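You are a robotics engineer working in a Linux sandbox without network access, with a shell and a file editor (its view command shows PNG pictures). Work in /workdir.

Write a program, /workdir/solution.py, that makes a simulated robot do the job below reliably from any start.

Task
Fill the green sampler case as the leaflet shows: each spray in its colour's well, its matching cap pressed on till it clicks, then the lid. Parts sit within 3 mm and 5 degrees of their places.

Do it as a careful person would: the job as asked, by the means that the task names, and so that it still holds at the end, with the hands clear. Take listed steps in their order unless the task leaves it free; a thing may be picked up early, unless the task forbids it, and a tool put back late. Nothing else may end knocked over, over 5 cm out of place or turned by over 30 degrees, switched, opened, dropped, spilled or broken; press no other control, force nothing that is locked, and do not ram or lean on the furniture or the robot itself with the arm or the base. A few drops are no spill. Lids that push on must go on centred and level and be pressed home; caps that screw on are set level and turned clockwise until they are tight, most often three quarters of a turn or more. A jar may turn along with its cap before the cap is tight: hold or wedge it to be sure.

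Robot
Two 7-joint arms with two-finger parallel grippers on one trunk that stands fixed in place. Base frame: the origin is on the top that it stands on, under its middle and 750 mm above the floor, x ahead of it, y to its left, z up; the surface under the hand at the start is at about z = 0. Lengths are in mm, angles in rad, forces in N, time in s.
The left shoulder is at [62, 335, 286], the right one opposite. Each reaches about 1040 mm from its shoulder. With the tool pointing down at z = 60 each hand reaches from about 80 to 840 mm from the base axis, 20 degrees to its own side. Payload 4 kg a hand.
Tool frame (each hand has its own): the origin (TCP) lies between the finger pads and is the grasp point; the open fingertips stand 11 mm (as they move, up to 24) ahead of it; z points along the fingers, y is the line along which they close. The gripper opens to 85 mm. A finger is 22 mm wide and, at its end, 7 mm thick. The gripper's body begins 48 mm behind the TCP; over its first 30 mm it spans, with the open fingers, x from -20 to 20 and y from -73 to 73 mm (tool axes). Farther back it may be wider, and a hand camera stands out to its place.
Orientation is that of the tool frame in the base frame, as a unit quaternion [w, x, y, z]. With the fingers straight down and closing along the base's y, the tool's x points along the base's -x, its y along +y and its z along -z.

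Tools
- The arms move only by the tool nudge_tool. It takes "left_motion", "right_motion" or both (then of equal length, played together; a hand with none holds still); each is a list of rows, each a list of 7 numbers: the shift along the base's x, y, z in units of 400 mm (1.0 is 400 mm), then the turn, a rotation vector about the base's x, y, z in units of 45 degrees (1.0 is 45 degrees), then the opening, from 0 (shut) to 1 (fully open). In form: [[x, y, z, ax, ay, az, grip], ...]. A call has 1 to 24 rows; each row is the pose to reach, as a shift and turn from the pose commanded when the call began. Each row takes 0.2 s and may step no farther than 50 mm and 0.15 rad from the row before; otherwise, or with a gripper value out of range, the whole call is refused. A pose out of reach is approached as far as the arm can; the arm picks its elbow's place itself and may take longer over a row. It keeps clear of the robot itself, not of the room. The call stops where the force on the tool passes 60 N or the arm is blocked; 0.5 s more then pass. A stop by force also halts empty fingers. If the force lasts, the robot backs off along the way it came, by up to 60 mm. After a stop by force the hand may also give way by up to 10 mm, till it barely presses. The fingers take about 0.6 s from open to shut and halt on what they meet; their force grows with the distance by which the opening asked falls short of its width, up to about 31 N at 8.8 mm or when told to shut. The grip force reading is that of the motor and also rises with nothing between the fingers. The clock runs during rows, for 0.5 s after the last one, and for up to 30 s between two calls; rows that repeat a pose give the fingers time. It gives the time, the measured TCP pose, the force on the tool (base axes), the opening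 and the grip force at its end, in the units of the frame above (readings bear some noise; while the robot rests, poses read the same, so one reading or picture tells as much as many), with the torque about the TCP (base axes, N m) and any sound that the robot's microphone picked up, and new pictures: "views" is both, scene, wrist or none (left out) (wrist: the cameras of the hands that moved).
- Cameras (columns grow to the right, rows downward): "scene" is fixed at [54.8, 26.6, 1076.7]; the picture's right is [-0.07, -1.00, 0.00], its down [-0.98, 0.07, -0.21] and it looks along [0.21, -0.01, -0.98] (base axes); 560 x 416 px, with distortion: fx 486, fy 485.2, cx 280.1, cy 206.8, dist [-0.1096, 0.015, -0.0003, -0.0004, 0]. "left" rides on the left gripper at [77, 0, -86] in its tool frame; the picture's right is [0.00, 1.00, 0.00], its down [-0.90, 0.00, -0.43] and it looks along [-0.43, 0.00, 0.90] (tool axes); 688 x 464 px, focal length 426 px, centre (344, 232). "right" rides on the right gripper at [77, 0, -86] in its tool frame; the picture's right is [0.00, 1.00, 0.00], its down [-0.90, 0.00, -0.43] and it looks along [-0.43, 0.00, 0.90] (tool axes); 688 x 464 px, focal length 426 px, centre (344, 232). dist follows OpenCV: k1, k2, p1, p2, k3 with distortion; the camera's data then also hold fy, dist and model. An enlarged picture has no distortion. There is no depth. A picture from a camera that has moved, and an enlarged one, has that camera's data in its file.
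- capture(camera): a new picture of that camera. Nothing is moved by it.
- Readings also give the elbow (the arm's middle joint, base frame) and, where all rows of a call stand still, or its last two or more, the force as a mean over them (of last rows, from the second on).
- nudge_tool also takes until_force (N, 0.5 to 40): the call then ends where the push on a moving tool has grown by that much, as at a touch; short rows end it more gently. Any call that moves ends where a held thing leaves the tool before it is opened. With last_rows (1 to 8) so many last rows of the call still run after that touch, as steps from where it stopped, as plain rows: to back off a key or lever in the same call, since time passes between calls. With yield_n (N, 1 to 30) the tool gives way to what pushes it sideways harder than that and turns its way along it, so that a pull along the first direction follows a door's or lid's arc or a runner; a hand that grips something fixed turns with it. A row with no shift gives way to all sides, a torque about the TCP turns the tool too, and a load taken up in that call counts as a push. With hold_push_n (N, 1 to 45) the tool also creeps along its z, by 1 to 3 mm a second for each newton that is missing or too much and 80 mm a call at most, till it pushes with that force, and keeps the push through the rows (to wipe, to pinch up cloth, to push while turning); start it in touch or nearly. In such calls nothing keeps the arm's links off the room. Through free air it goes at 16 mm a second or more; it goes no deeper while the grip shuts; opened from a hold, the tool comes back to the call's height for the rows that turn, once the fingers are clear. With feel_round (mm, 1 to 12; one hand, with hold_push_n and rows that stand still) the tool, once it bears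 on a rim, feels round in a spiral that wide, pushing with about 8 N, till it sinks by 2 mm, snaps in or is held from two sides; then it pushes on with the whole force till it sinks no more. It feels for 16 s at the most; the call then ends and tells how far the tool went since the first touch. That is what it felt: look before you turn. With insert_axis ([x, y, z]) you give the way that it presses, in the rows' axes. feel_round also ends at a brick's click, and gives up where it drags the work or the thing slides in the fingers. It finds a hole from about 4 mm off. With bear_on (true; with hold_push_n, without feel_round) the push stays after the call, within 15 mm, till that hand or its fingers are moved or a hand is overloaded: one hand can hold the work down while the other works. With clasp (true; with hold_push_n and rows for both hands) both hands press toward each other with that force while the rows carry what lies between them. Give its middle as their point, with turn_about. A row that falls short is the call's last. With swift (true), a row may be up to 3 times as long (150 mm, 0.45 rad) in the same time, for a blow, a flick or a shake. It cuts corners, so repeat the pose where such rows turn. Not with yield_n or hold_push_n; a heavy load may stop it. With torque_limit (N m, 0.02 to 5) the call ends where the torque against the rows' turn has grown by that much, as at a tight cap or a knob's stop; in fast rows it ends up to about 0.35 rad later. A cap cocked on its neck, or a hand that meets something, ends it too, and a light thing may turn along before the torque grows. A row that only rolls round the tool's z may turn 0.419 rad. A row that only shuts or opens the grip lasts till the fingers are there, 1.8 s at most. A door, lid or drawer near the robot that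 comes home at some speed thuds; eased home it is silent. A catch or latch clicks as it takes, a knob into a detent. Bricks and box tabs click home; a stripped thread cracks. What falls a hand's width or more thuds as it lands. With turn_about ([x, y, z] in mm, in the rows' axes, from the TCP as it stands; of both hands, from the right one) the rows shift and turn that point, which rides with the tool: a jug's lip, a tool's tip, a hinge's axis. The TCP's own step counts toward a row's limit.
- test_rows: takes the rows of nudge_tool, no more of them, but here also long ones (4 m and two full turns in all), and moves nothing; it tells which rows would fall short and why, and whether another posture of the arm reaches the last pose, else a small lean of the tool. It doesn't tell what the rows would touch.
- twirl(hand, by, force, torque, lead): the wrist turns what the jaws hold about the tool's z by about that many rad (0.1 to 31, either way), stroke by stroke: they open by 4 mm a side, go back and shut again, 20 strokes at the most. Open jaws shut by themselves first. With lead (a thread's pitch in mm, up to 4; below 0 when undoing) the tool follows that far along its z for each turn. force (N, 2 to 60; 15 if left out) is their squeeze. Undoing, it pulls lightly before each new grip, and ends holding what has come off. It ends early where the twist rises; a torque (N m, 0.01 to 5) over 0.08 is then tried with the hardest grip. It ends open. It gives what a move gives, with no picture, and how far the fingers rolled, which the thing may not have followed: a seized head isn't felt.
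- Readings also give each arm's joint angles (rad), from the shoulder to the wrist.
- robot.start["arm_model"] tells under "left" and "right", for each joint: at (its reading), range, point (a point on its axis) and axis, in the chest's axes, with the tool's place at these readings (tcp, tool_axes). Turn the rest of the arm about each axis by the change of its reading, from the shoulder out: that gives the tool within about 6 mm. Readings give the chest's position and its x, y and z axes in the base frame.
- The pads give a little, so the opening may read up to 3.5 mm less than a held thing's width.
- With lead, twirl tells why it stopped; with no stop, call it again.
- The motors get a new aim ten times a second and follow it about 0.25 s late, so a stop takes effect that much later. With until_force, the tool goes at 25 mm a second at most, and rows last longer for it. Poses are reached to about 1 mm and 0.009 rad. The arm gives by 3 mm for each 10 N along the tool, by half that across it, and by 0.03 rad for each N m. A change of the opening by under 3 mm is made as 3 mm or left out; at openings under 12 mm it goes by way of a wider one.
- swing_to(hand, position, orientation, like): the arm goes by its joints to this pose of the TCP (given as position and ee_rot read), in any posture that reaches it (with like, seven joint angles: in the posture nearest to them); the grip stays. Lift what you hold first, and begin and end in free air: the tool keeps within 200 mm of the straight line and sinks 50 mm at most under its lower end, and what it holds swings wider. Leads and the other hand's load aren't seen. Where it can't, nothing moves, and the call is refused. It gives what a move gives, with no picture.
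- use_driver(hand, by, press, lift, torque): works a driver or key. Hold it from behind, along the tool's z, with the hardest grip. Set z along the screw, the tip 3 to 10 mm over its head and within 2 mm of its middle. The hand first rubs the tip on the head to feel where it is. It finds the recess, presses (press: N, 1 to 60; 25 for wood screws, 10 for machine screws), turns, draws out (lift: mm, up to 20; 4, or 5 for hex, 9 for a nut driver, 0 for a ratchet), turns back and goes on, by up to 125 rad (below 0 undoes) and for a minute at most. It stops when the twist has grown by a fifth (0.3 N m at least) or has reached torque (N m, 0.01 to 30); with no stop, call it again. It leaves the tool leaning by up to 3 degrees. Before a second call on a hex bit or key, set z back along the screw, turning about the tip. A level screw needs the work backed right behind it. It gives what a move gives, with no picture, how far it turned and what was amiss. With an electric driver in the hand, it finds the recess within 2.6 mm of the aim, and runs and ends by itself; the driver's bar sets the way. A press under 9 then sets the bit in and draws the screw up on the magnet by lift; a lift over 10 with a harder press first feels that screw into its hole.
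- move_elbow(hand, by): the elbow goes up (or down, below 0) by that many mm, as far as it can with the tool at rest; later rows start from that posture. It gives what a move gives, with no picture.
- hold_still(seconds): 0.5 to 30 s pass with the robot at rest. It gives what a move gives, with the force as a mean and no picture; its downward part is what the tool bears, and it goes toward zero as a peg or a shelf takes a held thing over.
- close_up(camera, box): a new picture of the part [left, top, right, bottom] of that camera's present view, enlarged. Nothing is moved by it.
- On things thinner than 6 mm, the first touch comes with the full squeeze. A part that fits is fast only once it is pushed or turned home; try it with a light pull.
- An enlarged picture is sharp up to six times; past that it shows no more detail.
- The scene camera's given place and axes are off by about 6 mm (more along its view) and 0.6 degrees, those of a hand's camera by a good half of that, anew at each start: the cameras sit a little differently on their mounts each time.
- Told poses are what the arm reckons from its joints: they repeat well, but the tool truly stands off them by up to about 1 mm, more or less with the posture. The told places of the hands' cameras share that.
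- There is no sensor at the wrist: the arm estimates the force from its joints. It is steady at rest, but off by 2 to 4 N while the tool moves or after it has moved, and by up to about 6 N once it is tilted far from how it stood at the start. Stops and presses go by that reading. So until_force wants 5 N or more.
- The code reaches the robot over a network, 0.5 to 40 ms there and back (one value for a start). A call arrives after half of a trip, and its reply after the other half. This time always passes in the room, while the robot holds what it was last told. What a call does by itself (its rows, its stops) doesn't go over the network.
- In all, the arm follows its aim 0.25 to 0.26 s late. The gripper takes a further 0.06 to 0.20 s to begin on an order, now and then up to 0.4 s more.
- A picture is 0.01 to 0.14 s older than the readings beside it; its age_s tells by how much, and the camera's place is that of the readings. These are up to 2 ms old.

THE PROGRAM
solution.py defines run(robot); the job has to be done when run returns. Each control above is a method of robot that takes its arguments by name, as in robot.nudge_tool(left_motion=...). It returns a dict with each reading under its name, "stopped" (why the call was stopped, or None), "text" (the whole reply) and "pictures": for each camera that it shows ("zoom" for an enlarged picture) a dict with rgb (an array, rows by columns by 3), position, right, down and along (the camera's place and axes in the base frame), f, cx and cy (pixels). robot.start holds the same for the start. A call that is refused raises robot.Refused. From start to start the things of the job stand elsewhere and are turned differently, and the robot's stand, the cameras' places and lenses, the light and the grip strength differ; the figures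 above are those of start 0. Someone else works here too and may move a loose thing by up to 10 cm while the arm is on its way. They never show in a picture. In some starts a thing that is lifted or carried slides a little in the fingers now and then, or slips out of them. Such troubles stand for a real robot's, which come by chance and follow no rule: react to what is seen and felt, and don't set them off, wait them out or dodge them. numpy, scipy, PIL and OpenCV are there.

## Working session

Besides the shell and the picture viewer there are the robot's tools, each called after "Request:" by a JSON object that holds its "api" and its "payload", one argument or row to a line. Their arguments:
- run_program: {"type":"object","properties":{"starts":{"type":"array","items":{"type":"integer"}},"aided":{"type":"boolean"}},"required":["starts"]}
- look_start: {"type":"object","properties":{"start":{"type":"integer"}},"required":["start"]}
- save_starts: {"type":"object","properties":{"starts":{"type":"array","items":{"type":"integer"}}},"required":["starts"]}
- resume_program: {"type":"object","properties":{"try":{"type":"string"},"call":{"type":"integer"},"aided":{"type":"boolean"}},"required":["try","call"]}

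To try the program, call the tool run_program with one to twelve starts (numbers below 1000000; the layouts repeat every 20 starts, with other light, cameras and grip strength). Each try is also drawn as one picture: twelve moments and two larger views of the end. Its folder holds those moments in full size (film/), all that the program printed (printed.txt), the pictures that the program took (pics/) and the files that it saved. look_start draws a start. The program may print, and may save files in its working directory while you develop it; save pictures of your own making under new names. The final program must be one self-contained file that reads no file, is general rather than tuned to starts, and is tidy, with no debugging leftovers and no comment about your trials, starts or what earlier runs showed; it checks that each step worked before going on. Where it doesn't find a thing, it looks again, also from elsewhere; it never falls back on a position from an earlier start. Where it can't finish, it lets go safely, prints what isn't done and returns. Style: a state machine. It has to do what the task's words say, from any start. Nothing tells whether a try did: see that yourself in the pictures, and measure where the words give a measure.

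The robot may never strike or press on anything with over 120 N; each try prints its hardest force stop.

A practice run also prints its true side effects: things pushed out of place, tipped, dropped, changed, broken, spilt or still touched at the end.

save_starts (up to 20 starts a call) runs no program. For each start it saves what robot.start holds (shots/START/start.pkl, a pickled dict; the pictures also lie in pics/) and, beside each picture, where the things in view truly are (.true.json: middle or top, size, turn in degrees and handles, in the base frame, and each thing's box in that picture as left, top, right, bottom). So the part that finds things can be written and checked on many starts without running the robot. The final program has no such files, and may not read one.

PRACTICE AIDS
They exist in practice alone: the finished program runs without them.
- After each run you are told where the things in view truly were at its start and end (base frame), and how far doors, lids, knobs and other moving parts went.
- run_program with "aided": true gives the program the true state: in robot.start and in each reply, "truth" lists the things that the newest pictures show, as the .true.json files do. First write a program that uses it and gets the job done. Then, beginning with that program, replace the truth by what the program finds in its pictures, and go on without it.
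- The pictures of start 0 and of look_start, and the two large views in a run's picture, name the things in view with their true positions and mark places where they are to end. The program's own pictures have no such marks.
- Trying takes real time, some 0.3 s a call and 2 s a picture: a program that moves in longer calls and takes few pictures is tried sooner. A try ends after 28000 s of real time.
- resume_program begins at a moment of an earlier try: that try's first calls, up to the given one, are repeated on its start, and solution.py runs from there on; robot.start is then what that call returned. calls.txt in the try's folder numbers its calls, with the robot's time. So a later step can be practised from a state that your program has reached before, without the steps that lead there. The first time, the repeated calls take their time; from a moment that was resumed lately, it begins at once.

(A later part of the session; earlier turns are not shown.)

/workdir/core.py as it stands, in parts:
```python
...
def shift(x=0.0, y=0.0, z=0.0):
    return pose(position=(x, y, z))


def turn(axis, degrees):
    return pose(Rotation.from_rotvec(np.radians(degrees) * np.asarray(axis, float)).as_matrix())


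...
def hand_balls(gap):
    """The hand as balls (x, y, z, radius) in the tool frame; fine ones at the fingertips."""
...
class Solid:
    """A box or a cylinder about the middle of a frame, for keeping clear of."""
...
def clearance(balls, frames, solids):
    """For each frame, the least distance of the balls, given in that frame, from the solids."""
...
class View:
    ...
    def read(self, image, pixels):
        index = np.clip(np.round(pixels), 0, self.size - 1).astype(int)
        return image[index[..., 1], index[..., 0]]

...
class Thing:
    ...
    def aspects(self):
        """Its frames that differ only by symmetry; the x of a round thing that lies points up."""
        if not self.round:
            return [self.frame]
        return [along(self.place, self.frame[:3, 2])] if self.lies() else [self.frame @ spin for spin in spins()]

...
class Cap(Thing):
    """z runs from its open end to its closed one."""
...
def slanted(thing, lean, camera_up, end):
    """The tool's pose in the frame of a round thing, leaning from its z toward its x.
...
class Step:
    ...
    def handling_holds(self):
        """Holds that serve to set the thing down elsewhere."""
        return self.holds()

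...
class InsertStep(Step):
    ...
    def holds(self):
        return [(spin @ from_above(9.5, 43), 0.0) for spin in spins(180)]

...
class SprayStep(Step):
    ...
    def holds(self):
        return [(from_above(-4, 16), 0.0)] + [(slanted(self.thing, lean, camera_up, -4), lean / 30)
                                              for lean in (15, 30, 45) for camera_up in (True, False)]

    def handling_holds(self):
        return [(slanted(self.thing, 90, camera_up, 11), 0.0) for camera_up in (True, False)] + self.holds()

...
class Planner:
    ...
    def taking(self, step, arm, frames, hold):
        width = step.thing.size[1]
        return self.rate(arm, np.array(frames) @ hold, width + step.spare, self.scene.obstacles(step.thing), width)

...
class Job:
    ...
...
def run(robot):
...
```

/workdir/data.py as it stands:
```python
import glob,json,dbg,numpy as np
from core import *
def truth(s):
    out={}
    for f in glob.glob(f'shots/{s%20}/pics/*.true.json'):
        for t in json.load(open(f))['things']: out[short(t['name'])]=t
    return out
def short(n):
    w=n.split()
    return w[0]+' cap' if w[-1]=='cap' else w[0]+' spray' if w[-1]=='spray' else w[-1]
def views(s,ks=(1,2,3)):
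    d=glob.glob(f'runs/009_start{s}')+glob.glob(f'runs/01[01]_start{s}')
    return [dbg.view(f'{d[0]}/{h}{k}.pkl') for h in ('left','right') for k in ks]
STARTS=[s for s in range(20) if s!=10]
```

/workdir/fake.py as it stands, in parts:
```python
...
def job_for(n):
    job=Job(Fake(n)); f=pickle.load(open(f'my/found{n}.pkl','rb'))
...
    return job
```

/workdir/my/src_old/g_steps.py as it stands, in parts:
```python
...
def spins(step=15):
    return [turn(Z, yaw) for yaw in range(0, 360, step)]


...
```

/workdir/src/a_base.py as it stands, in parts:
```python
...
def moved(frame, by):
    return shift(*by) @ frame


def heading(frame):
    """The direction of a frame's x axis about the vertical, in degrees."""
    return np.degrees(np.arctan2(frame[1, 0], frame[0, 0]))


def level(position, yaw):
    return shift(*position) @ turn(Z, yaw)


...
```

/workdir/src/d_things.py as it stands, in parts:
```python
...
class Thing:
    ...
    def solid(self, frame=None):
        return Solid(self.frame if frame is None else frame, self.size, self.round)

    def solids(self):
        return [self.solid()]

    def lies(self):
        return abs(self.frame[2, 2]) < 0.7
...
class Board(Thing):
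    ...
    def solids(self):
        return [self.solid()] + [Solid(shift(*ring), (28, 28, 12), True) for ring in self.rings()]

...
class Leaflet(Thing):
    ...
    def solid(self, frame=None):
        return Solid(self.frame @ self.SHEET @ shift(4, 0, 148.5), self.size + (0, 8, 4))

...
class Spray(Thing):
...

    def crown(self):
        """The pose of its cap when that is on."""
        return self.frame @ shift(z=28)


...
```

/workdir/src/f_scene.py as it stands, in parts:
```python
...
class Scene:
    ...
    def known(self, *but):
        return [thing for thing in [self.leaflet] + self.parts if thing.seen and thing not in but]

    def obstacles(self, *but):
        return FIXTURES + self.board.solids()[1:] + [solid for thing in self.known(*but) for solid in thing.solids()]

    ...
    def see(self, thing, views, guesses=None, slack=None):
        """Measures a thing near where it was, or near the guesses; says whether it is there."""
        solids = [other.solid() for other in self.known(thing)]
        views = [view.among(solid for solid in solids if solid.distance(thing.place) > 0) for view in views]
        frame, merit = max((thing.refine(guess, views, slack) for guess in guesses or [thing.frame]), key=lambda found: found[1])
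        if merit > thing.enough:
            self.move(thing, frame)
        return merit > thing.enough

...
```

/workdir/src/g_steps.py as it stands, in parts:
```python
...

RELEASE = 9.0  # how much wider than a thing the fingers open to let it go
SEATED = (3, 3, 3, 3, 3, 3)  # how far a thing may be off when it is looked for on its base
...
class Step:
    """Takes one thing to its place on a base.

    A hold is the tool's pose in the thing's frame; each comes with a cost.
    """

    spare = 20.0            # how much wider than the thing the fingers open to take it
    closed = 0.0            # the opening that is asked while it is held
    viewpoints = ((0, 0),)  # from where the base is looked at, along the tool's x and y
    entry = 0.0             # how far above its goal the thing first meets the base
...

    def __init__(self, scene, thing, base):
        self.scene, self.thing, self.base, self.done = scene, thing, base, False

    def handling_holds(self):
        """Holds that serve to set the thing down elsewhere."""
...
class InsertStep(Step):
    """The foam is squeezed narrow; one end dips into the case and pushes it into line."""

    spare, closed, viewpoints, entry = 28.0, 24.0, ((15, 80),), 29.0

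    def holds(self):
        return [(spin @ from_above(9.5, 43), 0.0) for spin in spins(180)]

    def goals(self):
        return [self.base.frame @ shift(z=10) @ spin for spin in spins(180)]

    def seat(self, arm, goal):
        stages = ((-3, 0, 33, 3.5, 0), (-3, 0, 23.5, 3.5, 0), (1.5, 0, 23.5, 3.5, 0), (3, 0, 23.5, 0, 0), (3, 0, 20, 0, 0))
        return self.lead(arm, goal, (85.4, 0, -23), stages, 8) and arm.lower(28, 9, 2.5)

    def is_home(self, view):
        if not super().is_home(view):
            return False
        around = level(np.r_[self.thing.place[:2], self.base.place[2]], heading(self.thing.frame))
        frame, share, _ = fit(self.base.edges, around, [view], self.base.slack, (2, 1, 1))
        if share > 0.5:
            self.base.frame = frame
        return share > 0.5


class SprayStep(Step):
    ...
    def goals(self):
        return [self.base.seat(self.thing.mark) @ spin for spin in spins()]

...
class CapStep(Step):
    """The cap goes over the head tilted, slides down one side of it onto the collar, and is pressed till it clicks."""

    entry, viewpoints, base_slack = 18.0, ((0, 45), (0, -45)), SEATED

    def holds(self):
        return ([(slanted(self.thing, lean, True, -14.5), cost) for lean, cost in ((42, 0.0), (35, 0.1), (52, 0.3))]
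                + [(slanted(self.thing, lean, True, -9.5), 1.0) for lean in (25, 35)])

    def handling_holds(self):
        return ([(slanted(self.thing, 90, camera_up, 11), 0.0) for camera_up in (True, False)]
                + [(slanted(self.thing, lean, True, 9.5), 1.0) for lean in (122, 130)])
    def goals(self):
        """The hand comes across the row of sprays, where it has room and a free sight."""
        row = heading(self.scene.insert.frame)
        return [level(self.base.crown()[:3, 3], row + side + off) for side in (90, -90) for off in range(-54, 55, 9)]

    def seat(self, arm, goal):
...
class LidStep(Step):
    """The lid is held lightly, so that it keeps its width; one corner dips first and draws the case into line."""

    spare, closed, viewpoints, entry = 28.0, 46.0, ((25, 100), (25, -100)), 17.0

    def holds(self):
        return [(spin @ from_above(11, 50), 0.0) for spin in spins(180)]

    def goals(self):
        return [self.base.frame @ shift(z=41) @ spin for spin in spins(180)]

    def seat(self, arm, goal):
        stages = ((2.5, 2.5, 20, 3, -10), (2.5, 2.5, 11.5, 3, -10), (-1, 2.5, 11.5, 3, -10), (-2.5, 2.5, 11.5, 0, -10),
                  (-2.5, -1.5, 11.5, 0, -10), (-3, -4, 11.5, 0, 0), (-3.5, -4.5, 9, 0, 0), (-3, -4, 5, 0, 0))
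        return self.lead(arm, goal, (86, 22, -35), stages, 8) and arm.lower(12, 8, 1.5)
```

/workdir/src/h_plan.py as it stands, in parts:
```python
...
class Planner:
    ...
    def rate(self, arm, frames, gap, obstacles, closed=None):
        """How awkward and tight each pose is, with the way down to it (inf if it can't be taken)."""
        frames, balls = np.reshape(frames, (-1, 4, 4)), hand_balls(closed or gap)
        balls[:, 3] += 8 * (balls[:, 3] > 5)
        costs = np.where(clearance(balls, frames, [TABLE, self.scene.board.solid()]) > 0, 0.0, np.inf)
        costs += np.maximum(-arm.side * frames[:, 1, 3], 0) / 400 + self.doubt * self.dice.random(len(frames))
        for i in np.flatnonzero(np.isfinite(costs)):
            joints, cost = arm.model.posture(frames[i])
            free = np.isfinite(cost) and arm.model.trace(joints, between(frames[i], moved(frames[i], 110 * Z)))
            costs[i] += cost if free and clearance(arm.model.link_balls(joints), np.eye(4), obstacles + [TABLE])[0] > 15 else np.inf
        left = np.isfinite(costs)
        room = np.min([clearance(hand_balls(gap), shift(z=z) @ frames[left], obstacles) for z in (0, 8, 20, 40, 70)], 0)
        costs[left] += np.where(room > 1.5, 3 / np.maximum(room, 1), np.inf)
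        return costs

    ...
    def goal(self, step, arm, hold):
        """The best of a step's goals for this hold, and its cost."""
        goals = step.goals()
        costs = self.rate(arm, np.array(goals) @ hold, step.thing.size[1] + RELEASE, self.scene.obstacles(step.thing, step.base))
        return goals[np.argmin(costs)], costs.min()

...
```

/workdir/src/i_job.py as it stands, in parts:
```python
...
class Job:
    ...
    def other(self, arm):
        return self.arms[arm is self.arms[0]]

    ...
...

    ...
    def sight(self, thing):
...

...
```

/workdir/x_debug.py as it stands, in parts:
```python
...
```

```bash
        self.troubles = self.misses = 0

    def run(self, state=State.SURVEY):
        while state is not State.END:
            try:
                state = getattr(self, state.name.lower())()
            except Trouble as trouble:
                print(f"Trouble: {trouble}.")
                self.troubles += 1
                self.planner.doubt = 0.4 * (self.troubles - 1)
                state = State.RECOVER if self.troubles <= self.PATIENCE else State.GIVE_UP

    # ---- what the states share

    def other(self, arm):
        return self.arms[arm is self.arms[0]]

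    def world(self, arm):
        """All that an arm keeps clear of on its way."""
        solids = self.scene.obstacles() if self.scene.leaflet.seen else FIXTURES + [Solid(shift(620, 0, 135), (340, 700, 270))]
        return solids + [TABLE, LOOSE] + self.other(arm).solids()

    def go(self, arm, target):
        arm.travel(target, self.world(arm))

    def go_above(self, target):
        self.go(self.arm, self.arm.hover(target, self.world(self.arm)))

    def park(self, arm):
        if norm(arm.pose[:3, 3] - station(arm, *self.PARKING)[:3, 3]) > 10:
            self.go(arm, station(arm, *self.PARKING))

    def engage(self, arm):
        """Makes this the working arm, with the other one out of its way."""
        self.park(self.other(arm))
        self.arm = arm

    def sight(self, thing):
        view = self.arm.look(thing.place, thing.size.max() + 25)
        return view.among([self.arm.held.solid(self.arm.load)]) if self.arm.held else view

    def confirm(self, thing, views, slack=None):
        if not self.scene.see(thing, views, slack=slack):
            self.scene.lose(thing)
            raise Trouble(f"the {thing.name} is not where it was")

    def take_camera(self, *wanted):
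        """Takes a camera to a lookout, if one is in reach; an arm that holds something does the looking itself."""
        choice = self.planner.lookout([self.arm] + [self.other(self.arm)] * (not self.arm.held), *wanted)
        if choice:
            self.engage(choice[0])
            self.go(*choice)
        return bool(choice)

    def check_grip(self):
        """Measures the held thing in the fingers."""
        arm, thing = self.arm, self.arm.held
        if not self.step.is_held(arm):
            raise Trouble(f"the {thing.name} is not in the fingers")
        grip = thing.in_hand(arm.grip, arm.look(arm.load[:3, 3], thing.size.max() + 20).from_tool(), arm.gap)
        if grip is None:
            self.misses += 2
            raise Trouble(f"the {thing.name} sits badly in the fingers")
        arm.grip = grip

    def let_go(self):
        arm, thing = self.arm, self.arm.held
        thing.frame, thing.seen, arm.held = arm.load, True, None
        arm.set_opening(thing.size[1] + RELEASE)
        arm.lift_clear(self.world(arm))

    # ---- the states

    def survey(self):
        """Calibrates both cameras and finds the board, the leaflet and all parts that are in sight."""
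        scene, order = self.scene, sorted(self.arms, key=lambda arm: arm.side * arm.pose[1, 3])
        shots = {arm: [(arm.snap(), arm.pose)] for arm in order}
        for arm in order:
            arm.opening = OPEN
            arm.line(raised(arm.aim, 350), settle=0)
        for place, arm in itertools.product(self.STATIONS, order):
            self.go(arm, moved(station(arm, *place), self.planner.dice.uniform(-8, 8, 3) * min(self.troubles, 4)))
            shots[arm].append((arm.snap(), arm.pose))
        for arm in order:
            arm.calibrate(shots[arm])
        views = {arm: [arm.view(picture) for picture, _ in shots[arm][1:]] for arm in order}
        overviews, everything = [views[arm][0] for arm in order], sum(views.values(), [])
        for fixed in (scene.board, scene.leaflet):
            frame, _ = fixed.find(overviews, None)
            if frame is None:
                raise Trouble(f"the {fixed.name} is not to be seen")
            scene.move(fixed, frame)
        for arm in order:
            arm.mount = sharpen_mount(views[arm], scene.board)
        scene.board.frame, _ = scene.board.refine(scene.board.frame, everything)
        for thing in scene.parts:
            scene.seek(thing, everything)
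        return State.CHOOSE

    def choose(self):
        """Decides what the first step that is not done needs next."""
        step = next((step for step in self.steps if not step.done), None)
        if step is None:
            return State.FINISH
        if step is not self.step:
            self.step, self.troubles, self.planner.doubt = step, 0, 0.0
        if not step.base.seen or not (step.thing.seen or self.arm.held):
            return State.SEARCH
        if self.arm.held:
            return State.PLACE if self.rest is None and self.misses < 4 else State.SET_DOWN
        return State.PICK if step.thing.oriented else State.INSPECT

    def search(self):
        """Looks for the missing base or thing: from here, over its last place, then all over the table."""
        thing = self.step.thing if self.step.base.seen else self.scene.anchor(self.step.base)
        last = thing.place * (1, 1, 0)
        far = sorted(grid((170, 420), (-480, -240, 0, 240, 480), (0,)), key=lambda point: norm(point - last))
        views = []
        for point in [None, last, last + 120 * Y, last - 120 * Y] + far:
            slants = [Z] + [unit(Z + 0.35 * way) for way in circle(4)]
            if point is None or self.take_camera(point, slants, 330.0):
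                view = self.arm.look()
                views.append(view.without([self.arm.held.solid(self.arm.load)]) if self.arm.held else view)
                if self.scene.seek(thing, views[-3:]):
                    return State.CHOOSE
        self.troubles += self.PATIENCE // 3
        raise Trouble(f"the {thing.name} is not to be found")

    def inspect(self):
        """Looks at one end of a cap to learn which is the open one."""
        cap = self.step.thing
        ways = [unit(Z + s * cap.frame[:3, 2]) for s in (1, -1)] if cap.lies() else [unit(Z + 0.3 * way) for way in circle(4)]
        solids = [solid for other in self.scene.known(cap) for solid in other.solids()]
        if not self.take_camera(cap.place, ways, 210.0, lambda eye: any(solid.blocks(cap.solid().corners(), eye).any() for solid in solids)):
            raise Trouble(f"the {cap.name} can't be looked at")
        view = self.sight(cap)
        self.confirm(cap, [view])
        cap.orient(view)
        return State.CHOOSE

    def pick(self):
        step, thing = self.step, self.step.thing
        _, arm, thing.frame, hold, self.rest = self.planner.plan(step, self.arm)
        self.engage(arm)
        arm.opening, self.misses = thing.size[1] + step.spare, 0
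        self.go_above(thing.frame @ hold)
        self.confirm(thing, [self.sight(thing)])
        arm.line(raised(thing.frame @ hold, arm.aim[2, 3]))
        if arm.feel(moved(thing.frame @ hold, 2 * Z), 8):
            self.scene.lose(thing)
            raise Trouble(f"the hand met something on its way to the {thing.name}")
        self.scene.see(thing, [self.sight(thing)])
        arm.steer(thing.frame @ hold)
        arm.set_opening(step.closed)
        grip = inv(arm.pose) @ thing.frame
        arm.held, arm.grip, thing.seen = thing, pose(inv(hold)[:3, :3], grip[:3, 3] * (1, 0, 1)), False
        arm.lift_clear(self.world(arm))
        self.check_grip()
        return State.CHOOSE

    def set_down(self):
        """Lays the held thing on a free place, to take it anew."""
        arm, planned = self.arm, self.rest is not None
        rest, self.rest, self.misses = self.rest if planned else self.planner.rest(self.step, arm), None, 4
        self.go_above(rest @ inv(arm.grip))
        if planned:
            self.check_grip()
        arm.feel(moved(rest, 8 * Z) @ inv(arm.grip), 8) or arm.feel(rest @ inv(arm.grip), 6, 1.5)
        self.let_go()
        self.step.thing.frame = rest
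        self.step.thing.oriented = planned or type(self.step.thing).oriented
        self.confirm(self.step.thing, [self.sight(self.step.thing)])
        return State.CHOOSE

    def place(self):
        """Measures the base and the grip, and seats the held thing."""
        step, arm = self.step, self.arm
        goal, cost = self.planner.goal(step, arm, inv(arm.grip))
        if not np.isfinite(cost):
            return State.SET_DOWN
        hover, views = arm.hover(goal @ inv(arm.grip), self.world(arm)), []
        for x, y in step.viewpoints:
            self.go_above(hover @ shift(x, y))
            views.append(self.sight(step.base))
        self.confirm(step.base, views, step.base_slack)
        goal = min(step.goals(), key=lambda option: angle(option[:3, 0], goal[:3, 0]))
        goal = level(goal[:3, 3], heading(goal)) @ shift(*self.ASIDE[self.troubles % len(self.ASIDE)])
        self.go_above(goal @ inv(arm.grip))
        self.misses += 1
        if arm.feel(moved(goal, (step.entry + 10) * Z) @ inv(arm.grip), 8):
            raise Trouble(f"the {step.thing.name} met something on its way down")
        self.check_grip()
        if not step.seat(arm, goal):
            raise Trouble(f"the {step.thing.name} did not go home")
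        if not step.clicked:
            self.check_grip()
            if arm.load[2, 3] - goal[2, 3] > 3.5:
                raise Trouble(f"the {step.thing.name} stuck on its way home")
        self.let_go()
        return State.VERIFY

    def verify(self):
        """Looks whether the thing that was let go over its base is home."""
        step, thing = self.step, self.step.thing
        thing.seen = False
        step.done = step.is_home(self.sight(thing))
        if not step.done:
            raise Trouble(f"the {thing.name} is not in its place")
        self.scene.packed.append(thing)
        return State.CHOOSE

    def recover(self):
        """Takes stock after a trouble and gets the hand into free air."""
        arm, step = self.arm, self.step
        for each in self.arms:
            each.aim = each.pose
        if not self.scene.leaflet.seen:
            return State.SURVEY
        dropped = arm.held and not step.is_held(arm)
        if dropped:
            step.thing.frame, arm.held = arm.load, None
        if not arm.held:
            arm.set_opening(max(arm.opening, step.thing.size[1] + RELEASE))
        arm.lift_clear(self.world(arm))
        if arm.held and self.misses < 4:
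            self.check_grip()
        if dropped and norm((step.thing.place - step.goals()[0][:3, 3])[:2]) < 12:
            step.thing.frame = moved(step.thing.frame, (step.goals()[0][2, 3] - step.thing.place[2]) * Z)
            return State.VERIFY
        return State.CHOOSE

    def finish(self):
        self.park(self.arm)
        print("The sampler case is filled and closed.")
        return State.END

    def give_up(self):
        """Sets down what is held, gets the hand clear and says what is left to do."""
        arm = self.arm
        arm.aim = arm.pose
        if arm.held:
            with contextlib.suppress(Trouble):
                self.set_down()
        with contextlib.suppress(Trouble):
            if arm.held:
                arm.lower(arm.load[2, 3], 8, 5)
                self.let_go()
            arm.lift_clear(self.world(arm))
            self.park(arm)
        print("Not in place: " + (", ".join(step.thing.name for step in self.steps if not step.done) or "nothing") + ".")
        return State.END


def run(robot):
    Job(robot).run()
EOF
sed -i 's/^import copy$/import collections\nimport contextlib\nimport copy\nimport enum/' src/a_base.py
python3 - <<'EOF'
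p='/workdir/src/g_steps.py'
s=open(p).read()
s=s.replace("    base_slack = None\n","    base_slack, clicked = None, False\n").replace("SEATED\n    clicked = False\n","SEATED\n")
open(p,'w').write(s)
EOF
cat > x_debug.py <<'EOF'

import pickle,time as _time
np.set_printoptions(precision=1,suppress=True,linewidth=170)
K=np.array((1,1,1,57.3,57.3,57.3)); KEPT=[]; JOB=[]; T0=_time.time()
def note(*a):
    t=JOB[0].link.readings['time'] if JOB else 0
    open('log.txt','a').write(f'{t:.0f} '+' '.join(f'{x:.2f}' if isinstance(x,float) else str(x) for x in a)+'\n')
def print(*a): note('PRINT',*a)
def keep(tag,view,shape,frame):
    im=view.rgb[...,::-1].astype(np.uint8).copy()
    raw=cv2.imencode('.jpg',im,[1,96])[1]
    e=shape(apply(inv(frame),view.eye))
    im[view.hidden>0]=(im[view.hidden>0]*0.7+np.array([40,0,40])).astype(np.uint8)
    P=apply(frame,e[:,:3])
    for (u,v),ok in zip(view.project(P),view.reaches(P)):
        if abs(u)<1e4 and abs(v)<1e4: cv2.circle(im,(int(round(u*16)),int(round(v*16))),10,(0,0,255) if ok else (255,128,0),-1,cv2.LINE_AA,4)
    n=f'k{len(KEPT):03d}_{tag}'; KEPT.append(n)
    cv2.imwrite(n+'.jpg',im)
    d={k:x for k,x in vars(view).items() if k not in('tints','rgb','blockers','hidden')}
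    pickle.dump(dict(d,png=cv2.imencode('.png',view.hidden)[1],jpg=raw,frame=frame,blocks=[(s.frame,2*s.half,s.round) for s in view.blockers]),open(n+'.pkl','wb'))
    return n[:4]
TRUTH={}; NCALL=[0]
def true_of(thing):
    w=thing.name.split()
    for n,p in TRUTH.items():
        if all(x in n for x in w) and (('cap' in n)==('cap' in w)): return p
def terr(thing,frame):
    p=true_of(thing); return '' if p is None else f'err {frame[:3,3]-p}'
def wrap(cls,name):
    old=getattr(cls,name)
    def deco(f): setattr(cls,name,lambda *a,**k: f(old,*a,**k))
    return deco
@wrap(Link,'call')
def _(old,self,control,**k):
    r=old(self,control,**k); NCALL[0]+=1
    if r.get('truth'):
        TRUTH.clear()
        for t in r['truth']:
            if 'middle' in t: TRUTH[t['name']]=np.array(t['middle'],float)
    if r.get('heard'): note('heard',r['heard'])
    if r.get('stopped') and 'as much as was asked' not in r['stopped']: note('STOP',r['stopped'][:110])
    return r
MERIT=[]
@wrap(Thing,'refine')
def _(old,self,*a,**k):
    r=old(self,*a,**k); MERIT.append(r); return r
@wrap(Scene,'see')
def _(old,self,thing,views,*a,**k):
    MERIT.clear(); f0=thing.frame; ok=old(self,thing,views,*a,**k); f,m=max(MERIT,key=lambda r:r[1])
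    note('  see' if ok else '  UNSEEN',thing.name,m,difference(f0,f)*K,terr(thing,f),*[keep('see',v,thing.edges,f) for v in views]); return ok
@wrap(Scene,'seek')
def _(old,self,thing,views):
    MERIT.clear(); ok=old(self,thing,views); m=max([r[1] for r in MERIT]+[0.])
    if len(views)<6: note('  seek',thing.name,ok,m,thing.place,terr(thing,thing.frame),keep('seek',views[-1],thing.edges,thing.frame))
    elif not ok: note('  NOT FOUND',thing.name,m)
    return ok
@wrap(Thing,'in_hand')
def _(old,self,grip,view,gap):
    g=old(self,grip,view,gap); sh=lambda e:self.held_edges(e,gap); G=grip if g is None else g
    _,s,n=fit(sh,G,[view],(.01,)*6,(0.4,))
    note('  grip' if g is not None else '  NOGRIP',s,n,difference(grip,G)*K,gap,terr(self,JOB[0].arm.pose@G),keep('grip',view,sh,G)); return g
@wrap(Cap,'orient')
def _(old,self,view):
    old(self,view); facing=self.frame if self.frame[:3,2]@(view.eye-self.place)<0 else self.frame@turn(X,180)
    note('  bore',fit(self.bore_edges,facing,[view],(.2,.2,.2,.1,.1,.1),(.6,.4))[1],self.frame[:3,2])
@wrap(Planner,'plan')
def _(old,self,step,w):
    t=_time.time(); p=old(self,step,w)
    note('  plan',p.arm.name,f'lean {angle(-p.hold[:3,2],Z):.0f}',p.cost,'' if p.rest is None else f'rest {p.rest[:3,3]} {p.rest[:3,2]}',f'cpu {_time.time()-t:.0f}'); return p
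def _seat(old,self,arm,goal):
    ok=old(self,arm,goal); off=inv(goal)@arm.load
    note('  seat',ok,untwist(off)*K,arm.reading('force')); return ok
for c in (InsertStep,SprayStep,CapStep,LidStep): wrap(c,'seat')(_seat)
@wrap(Arm,'feel')
def _(old,self,target,force,*a):
    hit=old(self,target,force,*a)
    if hit and self.held: note('  felt',force,'h',self.load[2,3]-JOB[0].step.goals()[0][2,3])
    return hit
@wrap(Arm,'travel')
def _(old,self,target,solids):
    try: return old(self,target,solids)
    except Trouble as e:
        if 'no free way' in str(e): pickle.dump(dict(name=self.name,aim=self.aim,readings={k:v for k,v in self.link.readings.items() if k!='pictures'},target=target,solids=[(s.frame,2*s.half,s.round) for s in solids],held=self.held and self.held.name,grip=self.grip),open(f'travel{int(self.link.readings["time"])}.pkl','wb'))
        raise
def snapshot(job):
    things=[job.scene.board,job.scene.leaflet]+job.scene.parts
    return dict(things={t.name:(t.frame,t.seen,t.oriented) for t in things},packed=[t.name for t in job.scene.packed],done=[(s.done,s.clicked) for s in job.steps],
      arms=[dict(mount=a.mount,told_mount=a.told_mount,opening=a.opening,grip=a.grip,held=a.held and a.held.name) for a in job.arms],arm=job.arms.index(job.arm),step=job.steps.index(job.step),rest=job.rest,misses=job.misses,
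      readings={k:v for k,v in job.link.readings.items() if k not in('pictures','truth')})
SNAPS={}
def _state(name):
    def f(old,self):
        if not JOB: JOB.append(self); pickle.dump(self.link.robot.start,open('start.pkl','wb'))
        if name!='choose': note(name.upper(),self.step.thing.name,f'#{NCALL[0]}')
        else: SNAPS[NCALL[0]]=snapshot(self); pickle.dump(SNAPS,open('snaps.pkl','wb'))
        if name in('finish','give_up'): note('real time',_time.time()-T0)
        return old(self)
    return f
for s in State:
    if s is not State.END: wrap(Job,s.name.lower())(_state(s.name.lower()))
def restore(robot,folder,call):
    d=pickle.load(open(f'/workdir/runs/{folder}/snaps.pkl','rb'))[call]; now=dict(robot.start)
    robot.start={**pickle.load(open(f'/workdir/runs/{folder}/start.pkl','rb')),**d['readings'],**{k:v for k,v in now.items() if k!='pictures'}}
    job=Job(robot); T={t.name:t for t in [job.scene.board,job.scene.leaflet]+job.scene.parts}; NCALL[0]=call
    for n,f in d['things'].items(): T[n].frame,T[n].seen,T[n].oriented=f
    job.scene.packed=[T[n] for n in d['packed']]
    for s,x in zip(job.steps,d['done']): s.done,s.clicked=x
    for a,x in zip(job.arms,d['arms']): vars(a).update(x); a.held=T.get(x['held'])
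    job.arm=job.arms[d['arm']]; job.step=job.steps[d['step']]; job.rest=d['rest']; job.misses=d['misses']
    return job
EOF
cat > build.sh <<'EOF'
#!/bin/sh
# ./build.sh            -> solution.py with debugging;  ./build.sh final -> clean;  ./build.sh FOLDER CALL -> resume
cd /workdir; cat src/[a-z]_*.py > core.py
if [ "$1" = final ]; then cp core.py solution.py; else cat core.py x_debug.py > solution.py; fi
if [ -n "$2" ]; then printf 'def run(robot): restore(robot,"%s",%s).run(State.CHOOSE)\n' "$1" "$2" >> solution.py; fi
python3 -m py_compile core.py solution.py
EOF
./build.sh; python3 -c "
import json;d=json.load(open('shots/0/pics/'+sorted(f for f in __import__('os').listdir('shots/0/pics') if 'true' in f)[0]));print(str(d)[:700])"; python3 -m pyflakes core.py 2>&1 | head
cat > fake.py <<'EOF'
from data import *
import core,pickle
class Fake:
    class Refused(Exception): pass
    def __init__(s,n): s.start=pickle.load(open(f'shots/{n}/start.pkl','rb'))
def job_for(n):
    job=Job(Fake(n)); f=pickle.load(open(f'my/found{n}.pkl','rb'))
    for t in [job.scene.board,job.scene.leaflet]+job.scene.parts: t.frame=f[t.name]; t.seen=True
    return job
EOF
cat > t_plan.py <<'EOF'
from fake import *
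import sys,time
for n in [int(a) for a in sys.argv[1:]] or STARTS:
    job=job_for(n); sc=job.scene; line=f'{n}:'; t0=time.time()
    for step in job.steps:
        job.step=step; th=step.thing; out=[]
        for flip in ((0,180) if isinstance(th,Cap) else (0,)):
            th.frame=th.frame@turn(X,flip)
            try: p=job.planner.plan(step,job.arm); out.append(f'{p.arm.name[0]}{angle(-p.hold[:3,2],Z):.0f}'+('R' if p.rest is not None else ''))
            except Trouble: out.append('----')
        line+=' '+'/'.join(out); th.frame=step.goals()[0]
    print(line,round(time.time()-t0),flush=True)
EOF
timeout 500 python3 t_plan.py 0 8
```

```text
{'time_s': 0.0, 'things': [{'name': 'sampler case', 'centre': [284.0, 73.0, 25.0], 'size': [178.0, 50.0, 32.0], 'yaw': -162.0, 'tilt': 0, 'foot_top_z': [9.0, 41.0]}, {'name': 'foam insert', 'centre': [469.0, 359.0, 32.0], 'size': [171.0, 43.0, 46.0], 'yaw': -129.0, 'tilt': 7, 'foot_top_z': [0.0, 63.0], 'box': [134, 0, 371, 161]}, {'name': 'sampler lid', 'centre': [417.0, -188.0, 44.0], 'size': [178.0, 50.0, 70.0], 'yaw': -90.0, 'tilt': 0, 'foot_top_z': [9.0, 79.0]}, {'name': 'yellow sample spray', 'centre': [275.0, 202.0, 44.0], 'size': [16.0, 16.0, 70.0], 'yaw': -90.0, 'tilt': 0, 'foot_top_z': [9.0, 79.0]}, {'name': 'pink sample spray', 'centre': [274.0, 346.0, 44.0], 'size': [16.0, 16.0, 7
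python3.13: No module named pyflakes
0: l0 l15 l30 l15 l30 l15 l52/l90R ----/---- ----/---- ----/---- l90R/l42 l0 38
8: l0 r0 r0 l15 r0 r0 l52/r52 ----/---- ----/---- ----/---- l90R/r52 r0 31
```

```bash
cd /workdir && sed -i "s/if 'middle' in t: TRUTH\[t\['name'\]\]=np.array(t\['middle'\],float)/if 'centre' in t: TRUTH[t['name']]=np.array(t['centre'],float)/" x_debug.py && cat > t_room.py <<'EOF'
from core import *
np.set_printoptions(precision=1,suppress=True,linewidth=200)
cap=Cap(0); nb=[Solid(shift(s*32,0,-26),(17,17,74),True) for s in (1,-1,2,-2)]
angs=np.arange(0,91,10)
print('angle from row',angs)
for end in (-14.5,-11):
  for lean in (25,35,42,52):
    h=slanted(cap,lean,True,end)
    for gap in (17,22,26):
        print(end,lean,gap,clearance(hand_balls(gap),np.array([turn(Z,a)@h for a in angs]),nb))
EOF
python3 t_room.py
```

```text
angle from row [ 0 10 20 30 40 50 60 70 80 90]
-14.5 25 17 [ 3.5  0.4 -1.8 -3.4 -3.4 -4.8 -3.3 -0.9  0.5  1.4]
-14.5 25 22 [ 5.3  1.6 -1.8 -3.2 -4.  -6.4 -5.8 -3.4 -2.  -1. ]
-14.5 25 26 [ 6.9  2.8 -1.4 -3.  -5.2 -6.2 -7.1 -5.4 -4.  -2.8]
-14.5 35 17 [ 1.  -1.3 -3.7 -5.4 -5.4 -5.8 -3.1 -0.9  0.6  1.7]
-14.5 35 22 [ 3.2 -0.4 -3.8 -5.3 -5.8 -7.3 -5.6 -3.4 -1.9 -0.7]
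-14.5 35 26 [ 5.1  0.  -3.2 -5.1 -6.3 -7.1 -7.6 -5.4 -3.9 -2.4]
-14.5 42 17 [ 0.4 -2.8 -4.5 -6.5 -6.3 -6.2 -3.2 -0.9  0.5  1.8]
-14.5 42 22 [ 2.8 -2.7 -4.6 -6.9 -6.8 -8.3 -5.7 -3.4 -2.  -0.5]
-14.5 42 26 [ 4.7 -0.8 -3.9 -6.9 -6.9 -8.2 -7.7 -5.4 -4.  -2.2]
-14.5 52 17 [ 0.2 -5.3 -6.6 -6.8 -7.  -6.4 -3.2 -0.9  0.5  1.9]
-14.5 52 22 [ 2.6 -2.9 -6.5 -7.1 -7.5 -8.8 -5.7 -3.4 -2.  -0.4]
-14.5 52 26 [  4.6  -1.   -6.4  -7.5  -7.5 -10.2  -7.7  -5.4  -4.   -2. ]
-11 25 17 [ 4.1  0.8  0.1 -1.9 -2.9 -3.1 -2.9 -0.9  0.5  1.4]
-11 25 22 [ 5.9  1.9  0.3 -2.1 -4.  -4.4 -5.2 -3.4 -2.  -1. ]
-11 25 26 [ 7.5  3.1  0.5 -2.2 -4.1 -5.1 -7.1 -5.4 -4.  -2.8]
-11 35 17 [ 2.7 -1.3 -1.9 -3.1 -4.  -4.  -3.1 -0.9  0.6  1.7]
-11 35 22 [ 4.7  0.1 -1.8 -3.3 -4.9 -5.4 -5.6 -3.4 -1.9 -0.7]
-11 35 26 [ 6.3  1.4 -1.6 -3.5 -5.7 -6.3 -7.6 -5.4 -3.9 -2.4]
-11 42 17 [ 1.2 -2.  -3.8 -3.8 -5.  -5.  -3.2 -0.9  0.5  1.8]
-11 42 22 [ 3.2 -0.5 -3.6 -3.6 -5.1 -5.7 -5.7 -3.4 -2.  -0.5]
-11 42 26 [ 5.1  0.9 -3.4 -3.8 -6.6 -6.7 -7.7 -5.4 -4.  -2.2]
-11 52 17 [ 0.2 -3.1 -4.7 -6.8 -6.9 -6.4 -3.2 -0.9  0.5  1.9]
-11 52 22 [ 2.6 -2.9 -4.9 -6.7 -6.8 -6.8 -5.7 -3.4 -2.  -0.4]
-11 52 26 [ 4.6 -1.  -4.2 -6.6 -6.7 -6.7 -7.7 -5.4 -4.  -2. ]
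```

```bash
cd /workdir && cat > ed.py <<'EOF'
def sub(path, old, new, count=1):
    path='/workdir/src/'+path if '/' not in path else path
    s=open(path).read(); assert old in s,(path,old); open(path,'w').write(s.replace(old,new,count))
EOF
python3 - <<'EOF'
from ed import sub
sub('d_things.py','''    def crown(self):''','''    def solids(self):
        return [Solid(self.frame @ shift(z=-9), (16, 16, 52), True), Solid(self.frame @ shift(z=26), (11.7, 11.7, 18), True)]

    def crown(self):''')
sub('f_scene.py','''        solids = [other.solid() for other in self.known(thing)]
''','''        solids = [solid for other in self.known(thing) for solid in other.solids()]
''')
sub('g_steps.py','RELEASE = 9.0','RELEASE = 6.0')
sub('g_steps.py','''        """The hand comes across the row of sprays, where it has room and a free sight."""
        row = heading(self.scene.insert.frame)
        return [level(self.base.crown()[:3, 3], row + side + off) for side in (90, -90) for off in range(-54, 55, 9)]
''','''        return [level(self.base.crown()[:3, 3], heading(self.scene.insert.frame)) @ spin for spin in spins(10)]
''')
sub('g_steps.py','((0, 0),)  # from where the base is looked at, along the tool\'s x and y','((0, 0, 0),)  # from where the base is looked at: along the tool\'s x and y, and up')
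sub('g_steps.py','((15, 80),)','((15, 80, 0),)')
sub('g_steps.py','((0, 45), (0, -45))','((0, 55, 25), (0, -55, 25))')
sub('g_steps.py','((25, 100), (25, -100))','((25, 100, 0), (25, -100, 0))')
sub('i_job.py','''        for x, y in step.viewpoints:
            self.go_above(hover @ shift(x, y))''','''        for x, y, up in step.viewpoints:
            self.go_above(moved(hover @ shift(x, y), up * Z))''')
sub('h_plan.py','''        room = np.min([clearance(hand_balls(gap), shift(z=z) @ frames[left], obstacles) for z in (0, 8, 20, 40, 70)], 0)
''','''        balls = np.vstack([hand_balls(gap), hand_balls(closed or gap)])
        room = np.min([clearance(balls, shift(z=z) @ frames[left], obstacles) for z in (0, 8, 20, 40, 70)], 0)
''')
sub('h_plan.py','''        goals = step.goals()
        costs = self.rate(arm, np.array(goals) @ hold, step.thing.size[1] + RELEASE, self.scene.obstacles(step.thing, step.base))
''','''        goals, width = step.goals(), step.thing.size[1]
        costs = self.rate(arm, np.array(goals) @ hold, width + RELEASE / 3, self.scene.obstacles(step.thing, step.base), width)
''')
sub('/workdir/t_plan.py','''('R' if p.rest is not None else ''))''','''('R' if p.rest is not None else '')+(f'@{(heading(job.planner.goal(step,p.arm,p.hold)[0])-heading(sc.insert.frame))%360:.0f}' if p.rest is None and isinstance(th,Cap) else ''))''')
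EOF
./build.sh; (timeout 560 python3 t_plan.py 0 8 2 4 6 > my/p1.txt &  timeout 560 python3 t_plan.py 11 1 3 5 7 > my/p2.txt; wait); cat my/p1.txt my/p2.txt
```

```text
0: l0 l15 l15 l15 l30 l15 l52@220/l90R r35@0/r25@0 r52@280/l90R r130R/r35@0 l90R/l42@0 l0 100
8: l0 r0 r0 l15 r0 r0 r52@240/r52@240 l90R/l90R l25@0/r122R r35@0/l90R l90R/l52@350 r0 101
2: l0 l15 l30 l15 l30 l15 l90R/r25@160 ----/---- ----/---- l42@0/l90R ----/---- r0 144
4: l0 r0 l15 l15 r0 r0 r42@180/l90R l52@80/r35@0 l122R/---- l42@280/l90R l90R/r35@0 r0 100
6: l0 l15 l30 l0 l30 l15 r52@210/---- r90R/r35@0 r130R/r42@80 l42@0/r52@80 ----/---- r0 101
11: l0 r0 r0 l15 r0 r0 l90R/l90R l90R/l90R ----/---- r122R/r35@0 r52@20/l90R l0 141
1: l0 r0 r0 l15 r0 r0 l90R/l90R l90R/r35@0 l90R/l52@80 ----/---- r42@20/l90R l0 124
3: l0 r0 r0 l15 r0 r0 ----/---- ----/---- r35@0/r35@0 r35@0/r25@0 l90R/l90R r0 116
5: l0 r0 r0 l15 r0 r0 l90R/l90R ----/---- r130R/r35@280 l42@80/l90R l90R/l90R r0 117
```

```bash
cd /workdir && cat > t_why.py <<'EOF'
from fake import *
import sys,time,cProfile,pstats
np.set_printoptions(precision=1,suppress=True,linewidth=200)
def why(n,k,flip=0):
    job=job_for(n); sc=job.scene; P=job.planner
    for s in job.steps[:k]: s.thing.frame=s.goals()[0]
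    step=job.steps[k]; th=step.thing; th.frame=th.frame@turn(X,flip)
    print(n,th.name,th.place,th.frame[:3,2],'case',sc.case.place,round(heading(sc.insert.frame)))
    placing=[(a,h,c+P.goal(step,a,h)[1]) for a in job.arms for h,c in step.holds()]
    print(' placing',np.array([p[2] for p in placing]))
    print(' handling',np.array([P.taking(step,a,th.aspects(),h).min() for a in job.arms for h,c in step.handling_holds()]))
    rests=sc.rests(th,step.base.place); print(' rests',len(rests),len(np.unique(rests[:,:2,3],axis=0)))
    print(' onward',[int(np.isfinite(P.taking(step,a,rests,h)).sum()) for a,h,c in placing if np.isfinite(c)])
cProfile.run('''
for a in ((2,7),(2,8),(2,10),(6,6,180),(6,10),(1,9),(3,6),(3,7),(5,7),(11,8),(4,8,180)): why(*a)
''','my/prof'); pstats.Stats('my/prof').sort_stats('cumtime').print_stats(14)
EOF
python3 t_why.py | cut -c1-170 | grep -v '^$'
```

```text
2 pink cap [361.6 -71.2  17.2] [-0.8  0.5 -0. ] case [364.5  26.5  23.1] 28
 placing [0.9 0.7 1.4 1.4 1.5 1.4 0.7 1.7 1.4 1.5]
 handling [inf inf inf inf inf inf inf inf]
 rests 240 12
 onward [29, 26, 40, 79, 65, 24, 17, 37, 73, 60]
2 purple cap [ 187.  -184.2    8.5] [-0.6  0.8 -0. ] case [364.5  26.5  23.1] 28
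 placing [0.9 0.7 inf 1.4 1.5 1.4 1.5 1.7 1.5 2. ]
 handling [inf inf inf inf inf inf inf inf]
 rests 240 12
 onward [32, 29, 83, 72, 24, 17, 39, 77, 66]
2 orange cap [ 262.1 -309.3    8.3] [ 0.9  0.4 -0. ] case [364.5  26.5  23.1] 28
 placing [0.3 0.3 0.6 1.2 1.2 0.6 0.7 1.3 1.4 1.6]
 handling [inf inf inf inf inf inf inf inf]
 rests 240 13
 onward [39, 36, 51, 93, 84, 33, 26, 48, 80, 76]
6 yellow cap [ 182.  -126.4    8.4] [ 0.3 -1.   0. ] case [378.3  47.   24.5] 93
 placing [0.3 0.4 0.6 1.2 1.3 0.2 0.3 0.5 1.2 1.2]
 handling [inf inf inf inf inf inf inf inf]
 rests 240 12
 onward [20, 7, 42, 96, 65, 33, 17, 40, 80, 60]
6 orange cap [ 390.5 -346.9    8.5] [-0.8  0.6  0. ] case [378.3  47.   24.5] 93
 placing [0.2 0.3 0.5 1.2 1.2 0.6 0.7 1.  1.5 1.6]
 handling [inf inf inf inf inf inf inf inf]
 rests 240 11
 onward [31, 25, 42, 92, 71, 26, 16, 40, 77, 62]
1 blue cap [ 283.5 -343.5    8.3] [-1.   0.1 -0. ] case [326.8  53.4  24. ] 136
 placing [1.4 1.5 1.7 1.7 2.1 1.1 0.9 inf 1.6 1.7]
 handling [inf inf inf inf inf inf inf inf]
 rests 240 10
 onward [28, 14, 40, 73, 53, 32, 19, 68, 49]
3 yellow cap [ 131.9 -182.3    8.4] [-0.5  0.9  0. ] case [297.6 -44.9  24.5] 46
 placing [1.  0.5 2.3 1.4 1.4 0.7 0.7 1.3 1.4 1.5]
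 handling [inf inf inf inf inf inf inf inf]
 rests 240 11
 onward [23, 19, 30, 65, 42, 21, 11, 35, 61, 40]
3 pink cap [ 427.7 -291.5    8.6] [-0.2  1.  -0. ] case [297.6 -44.9  24.5] 46
 placing [1.  0.8 1.5 1.5 1.6 0.8 0.7 1.7 1.4 1.5]
 handling [inf inf inf inf inf inf inf inf]
 rests 240 11
 onward [23, 19, 31, 62, 43, 22, 11, 37, 62, 44]
5 pink cap [ 133.5 -194.     8.4] [ 0.7  0.7 -0. ] case [212.2  38.2  25.9] 169
 placing [1.4 1.5 1.8 1.7 2.1 inf 1.6 inf 1.5 2.2]
 handling [inf inf inf inf inf inf inf inf]
 rests 240 11
 onward [27, 15, 54, 104, 82, 19, 96, 73]
11 purple cap [ 426.2 -296.4   11. ] [0. 0. 1.] case [316.7  -1.2  25. ] 124
 placing [1.4 1.5 1.7 1.7 2.2 0.9 0.7 1.4 1.4 1.5]
 handling [inf inf inf inf inf inf inf inf]
 rests 240 10
 onward [36, 26, 45, 77, 71, 29, 13, 42, 64, 52]
4 purple cap [303.  -76.6  17.2] [-1.   0.1  0. ] case [279.2  38.5  24. ] 136
 placing [1.4 1.5 1.7 1.7 2.1 1.  0.8 inf 1.5 1.6]
 handling [inf inf inf inf inf inf inf inf]
 rests 240 13
 onward [24, 17, 53, 85, 65, 23, 14, 66, 48]
Sat Dec 26 08:46:56 2026    my/prof
         72354229 function calls (72353900 primitive calls) in 189.193 seconds
   Ordered by: cumulative time
   List reduced from 282 to 14 due to restriction <14>
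   ncalls  tottime  percall  cumtime  percall filename:lineno(function)
        1    0.000    0.000  189.193  189.193 {built-in method builtins.exec}
        1    0.003    0.003  189.193  189.193 <string>:1(<module>)
       11    0.006    0.001  189.190   17.199 /workdir/t_why.py:4(why)
      303    0.626    0.002  188.399    0.622 /workdir/core.py:1460(rate)
      193    0.011    0.000  151.826    0.787 /workdir/core.py:1476(taking)
    16651    9.580    0.001  122.731    0.007 /workdir/core.py:185(clearance)
   626848   39.150    0.000  110.096    0.000 /workdir/core.py:155(distance)
  2447323   61.696    0.000   61.696    0.000 {method 'reduce' of 'numpy.ufunc' objects}
    68108    5.648    0.000   52.022    0.001 /workdir/core.py:894(solutions)
   706047    0.448    0.000   41.293    0.000 {method 'max' of 'numpy.ndarray' objects}
    15854    0.878    0.000   38.610    0.002 /workdir/core.py:934(trace)
      110    0.007    0.000   36.905    0.336 /workdir/core.py:1480(goal)
```

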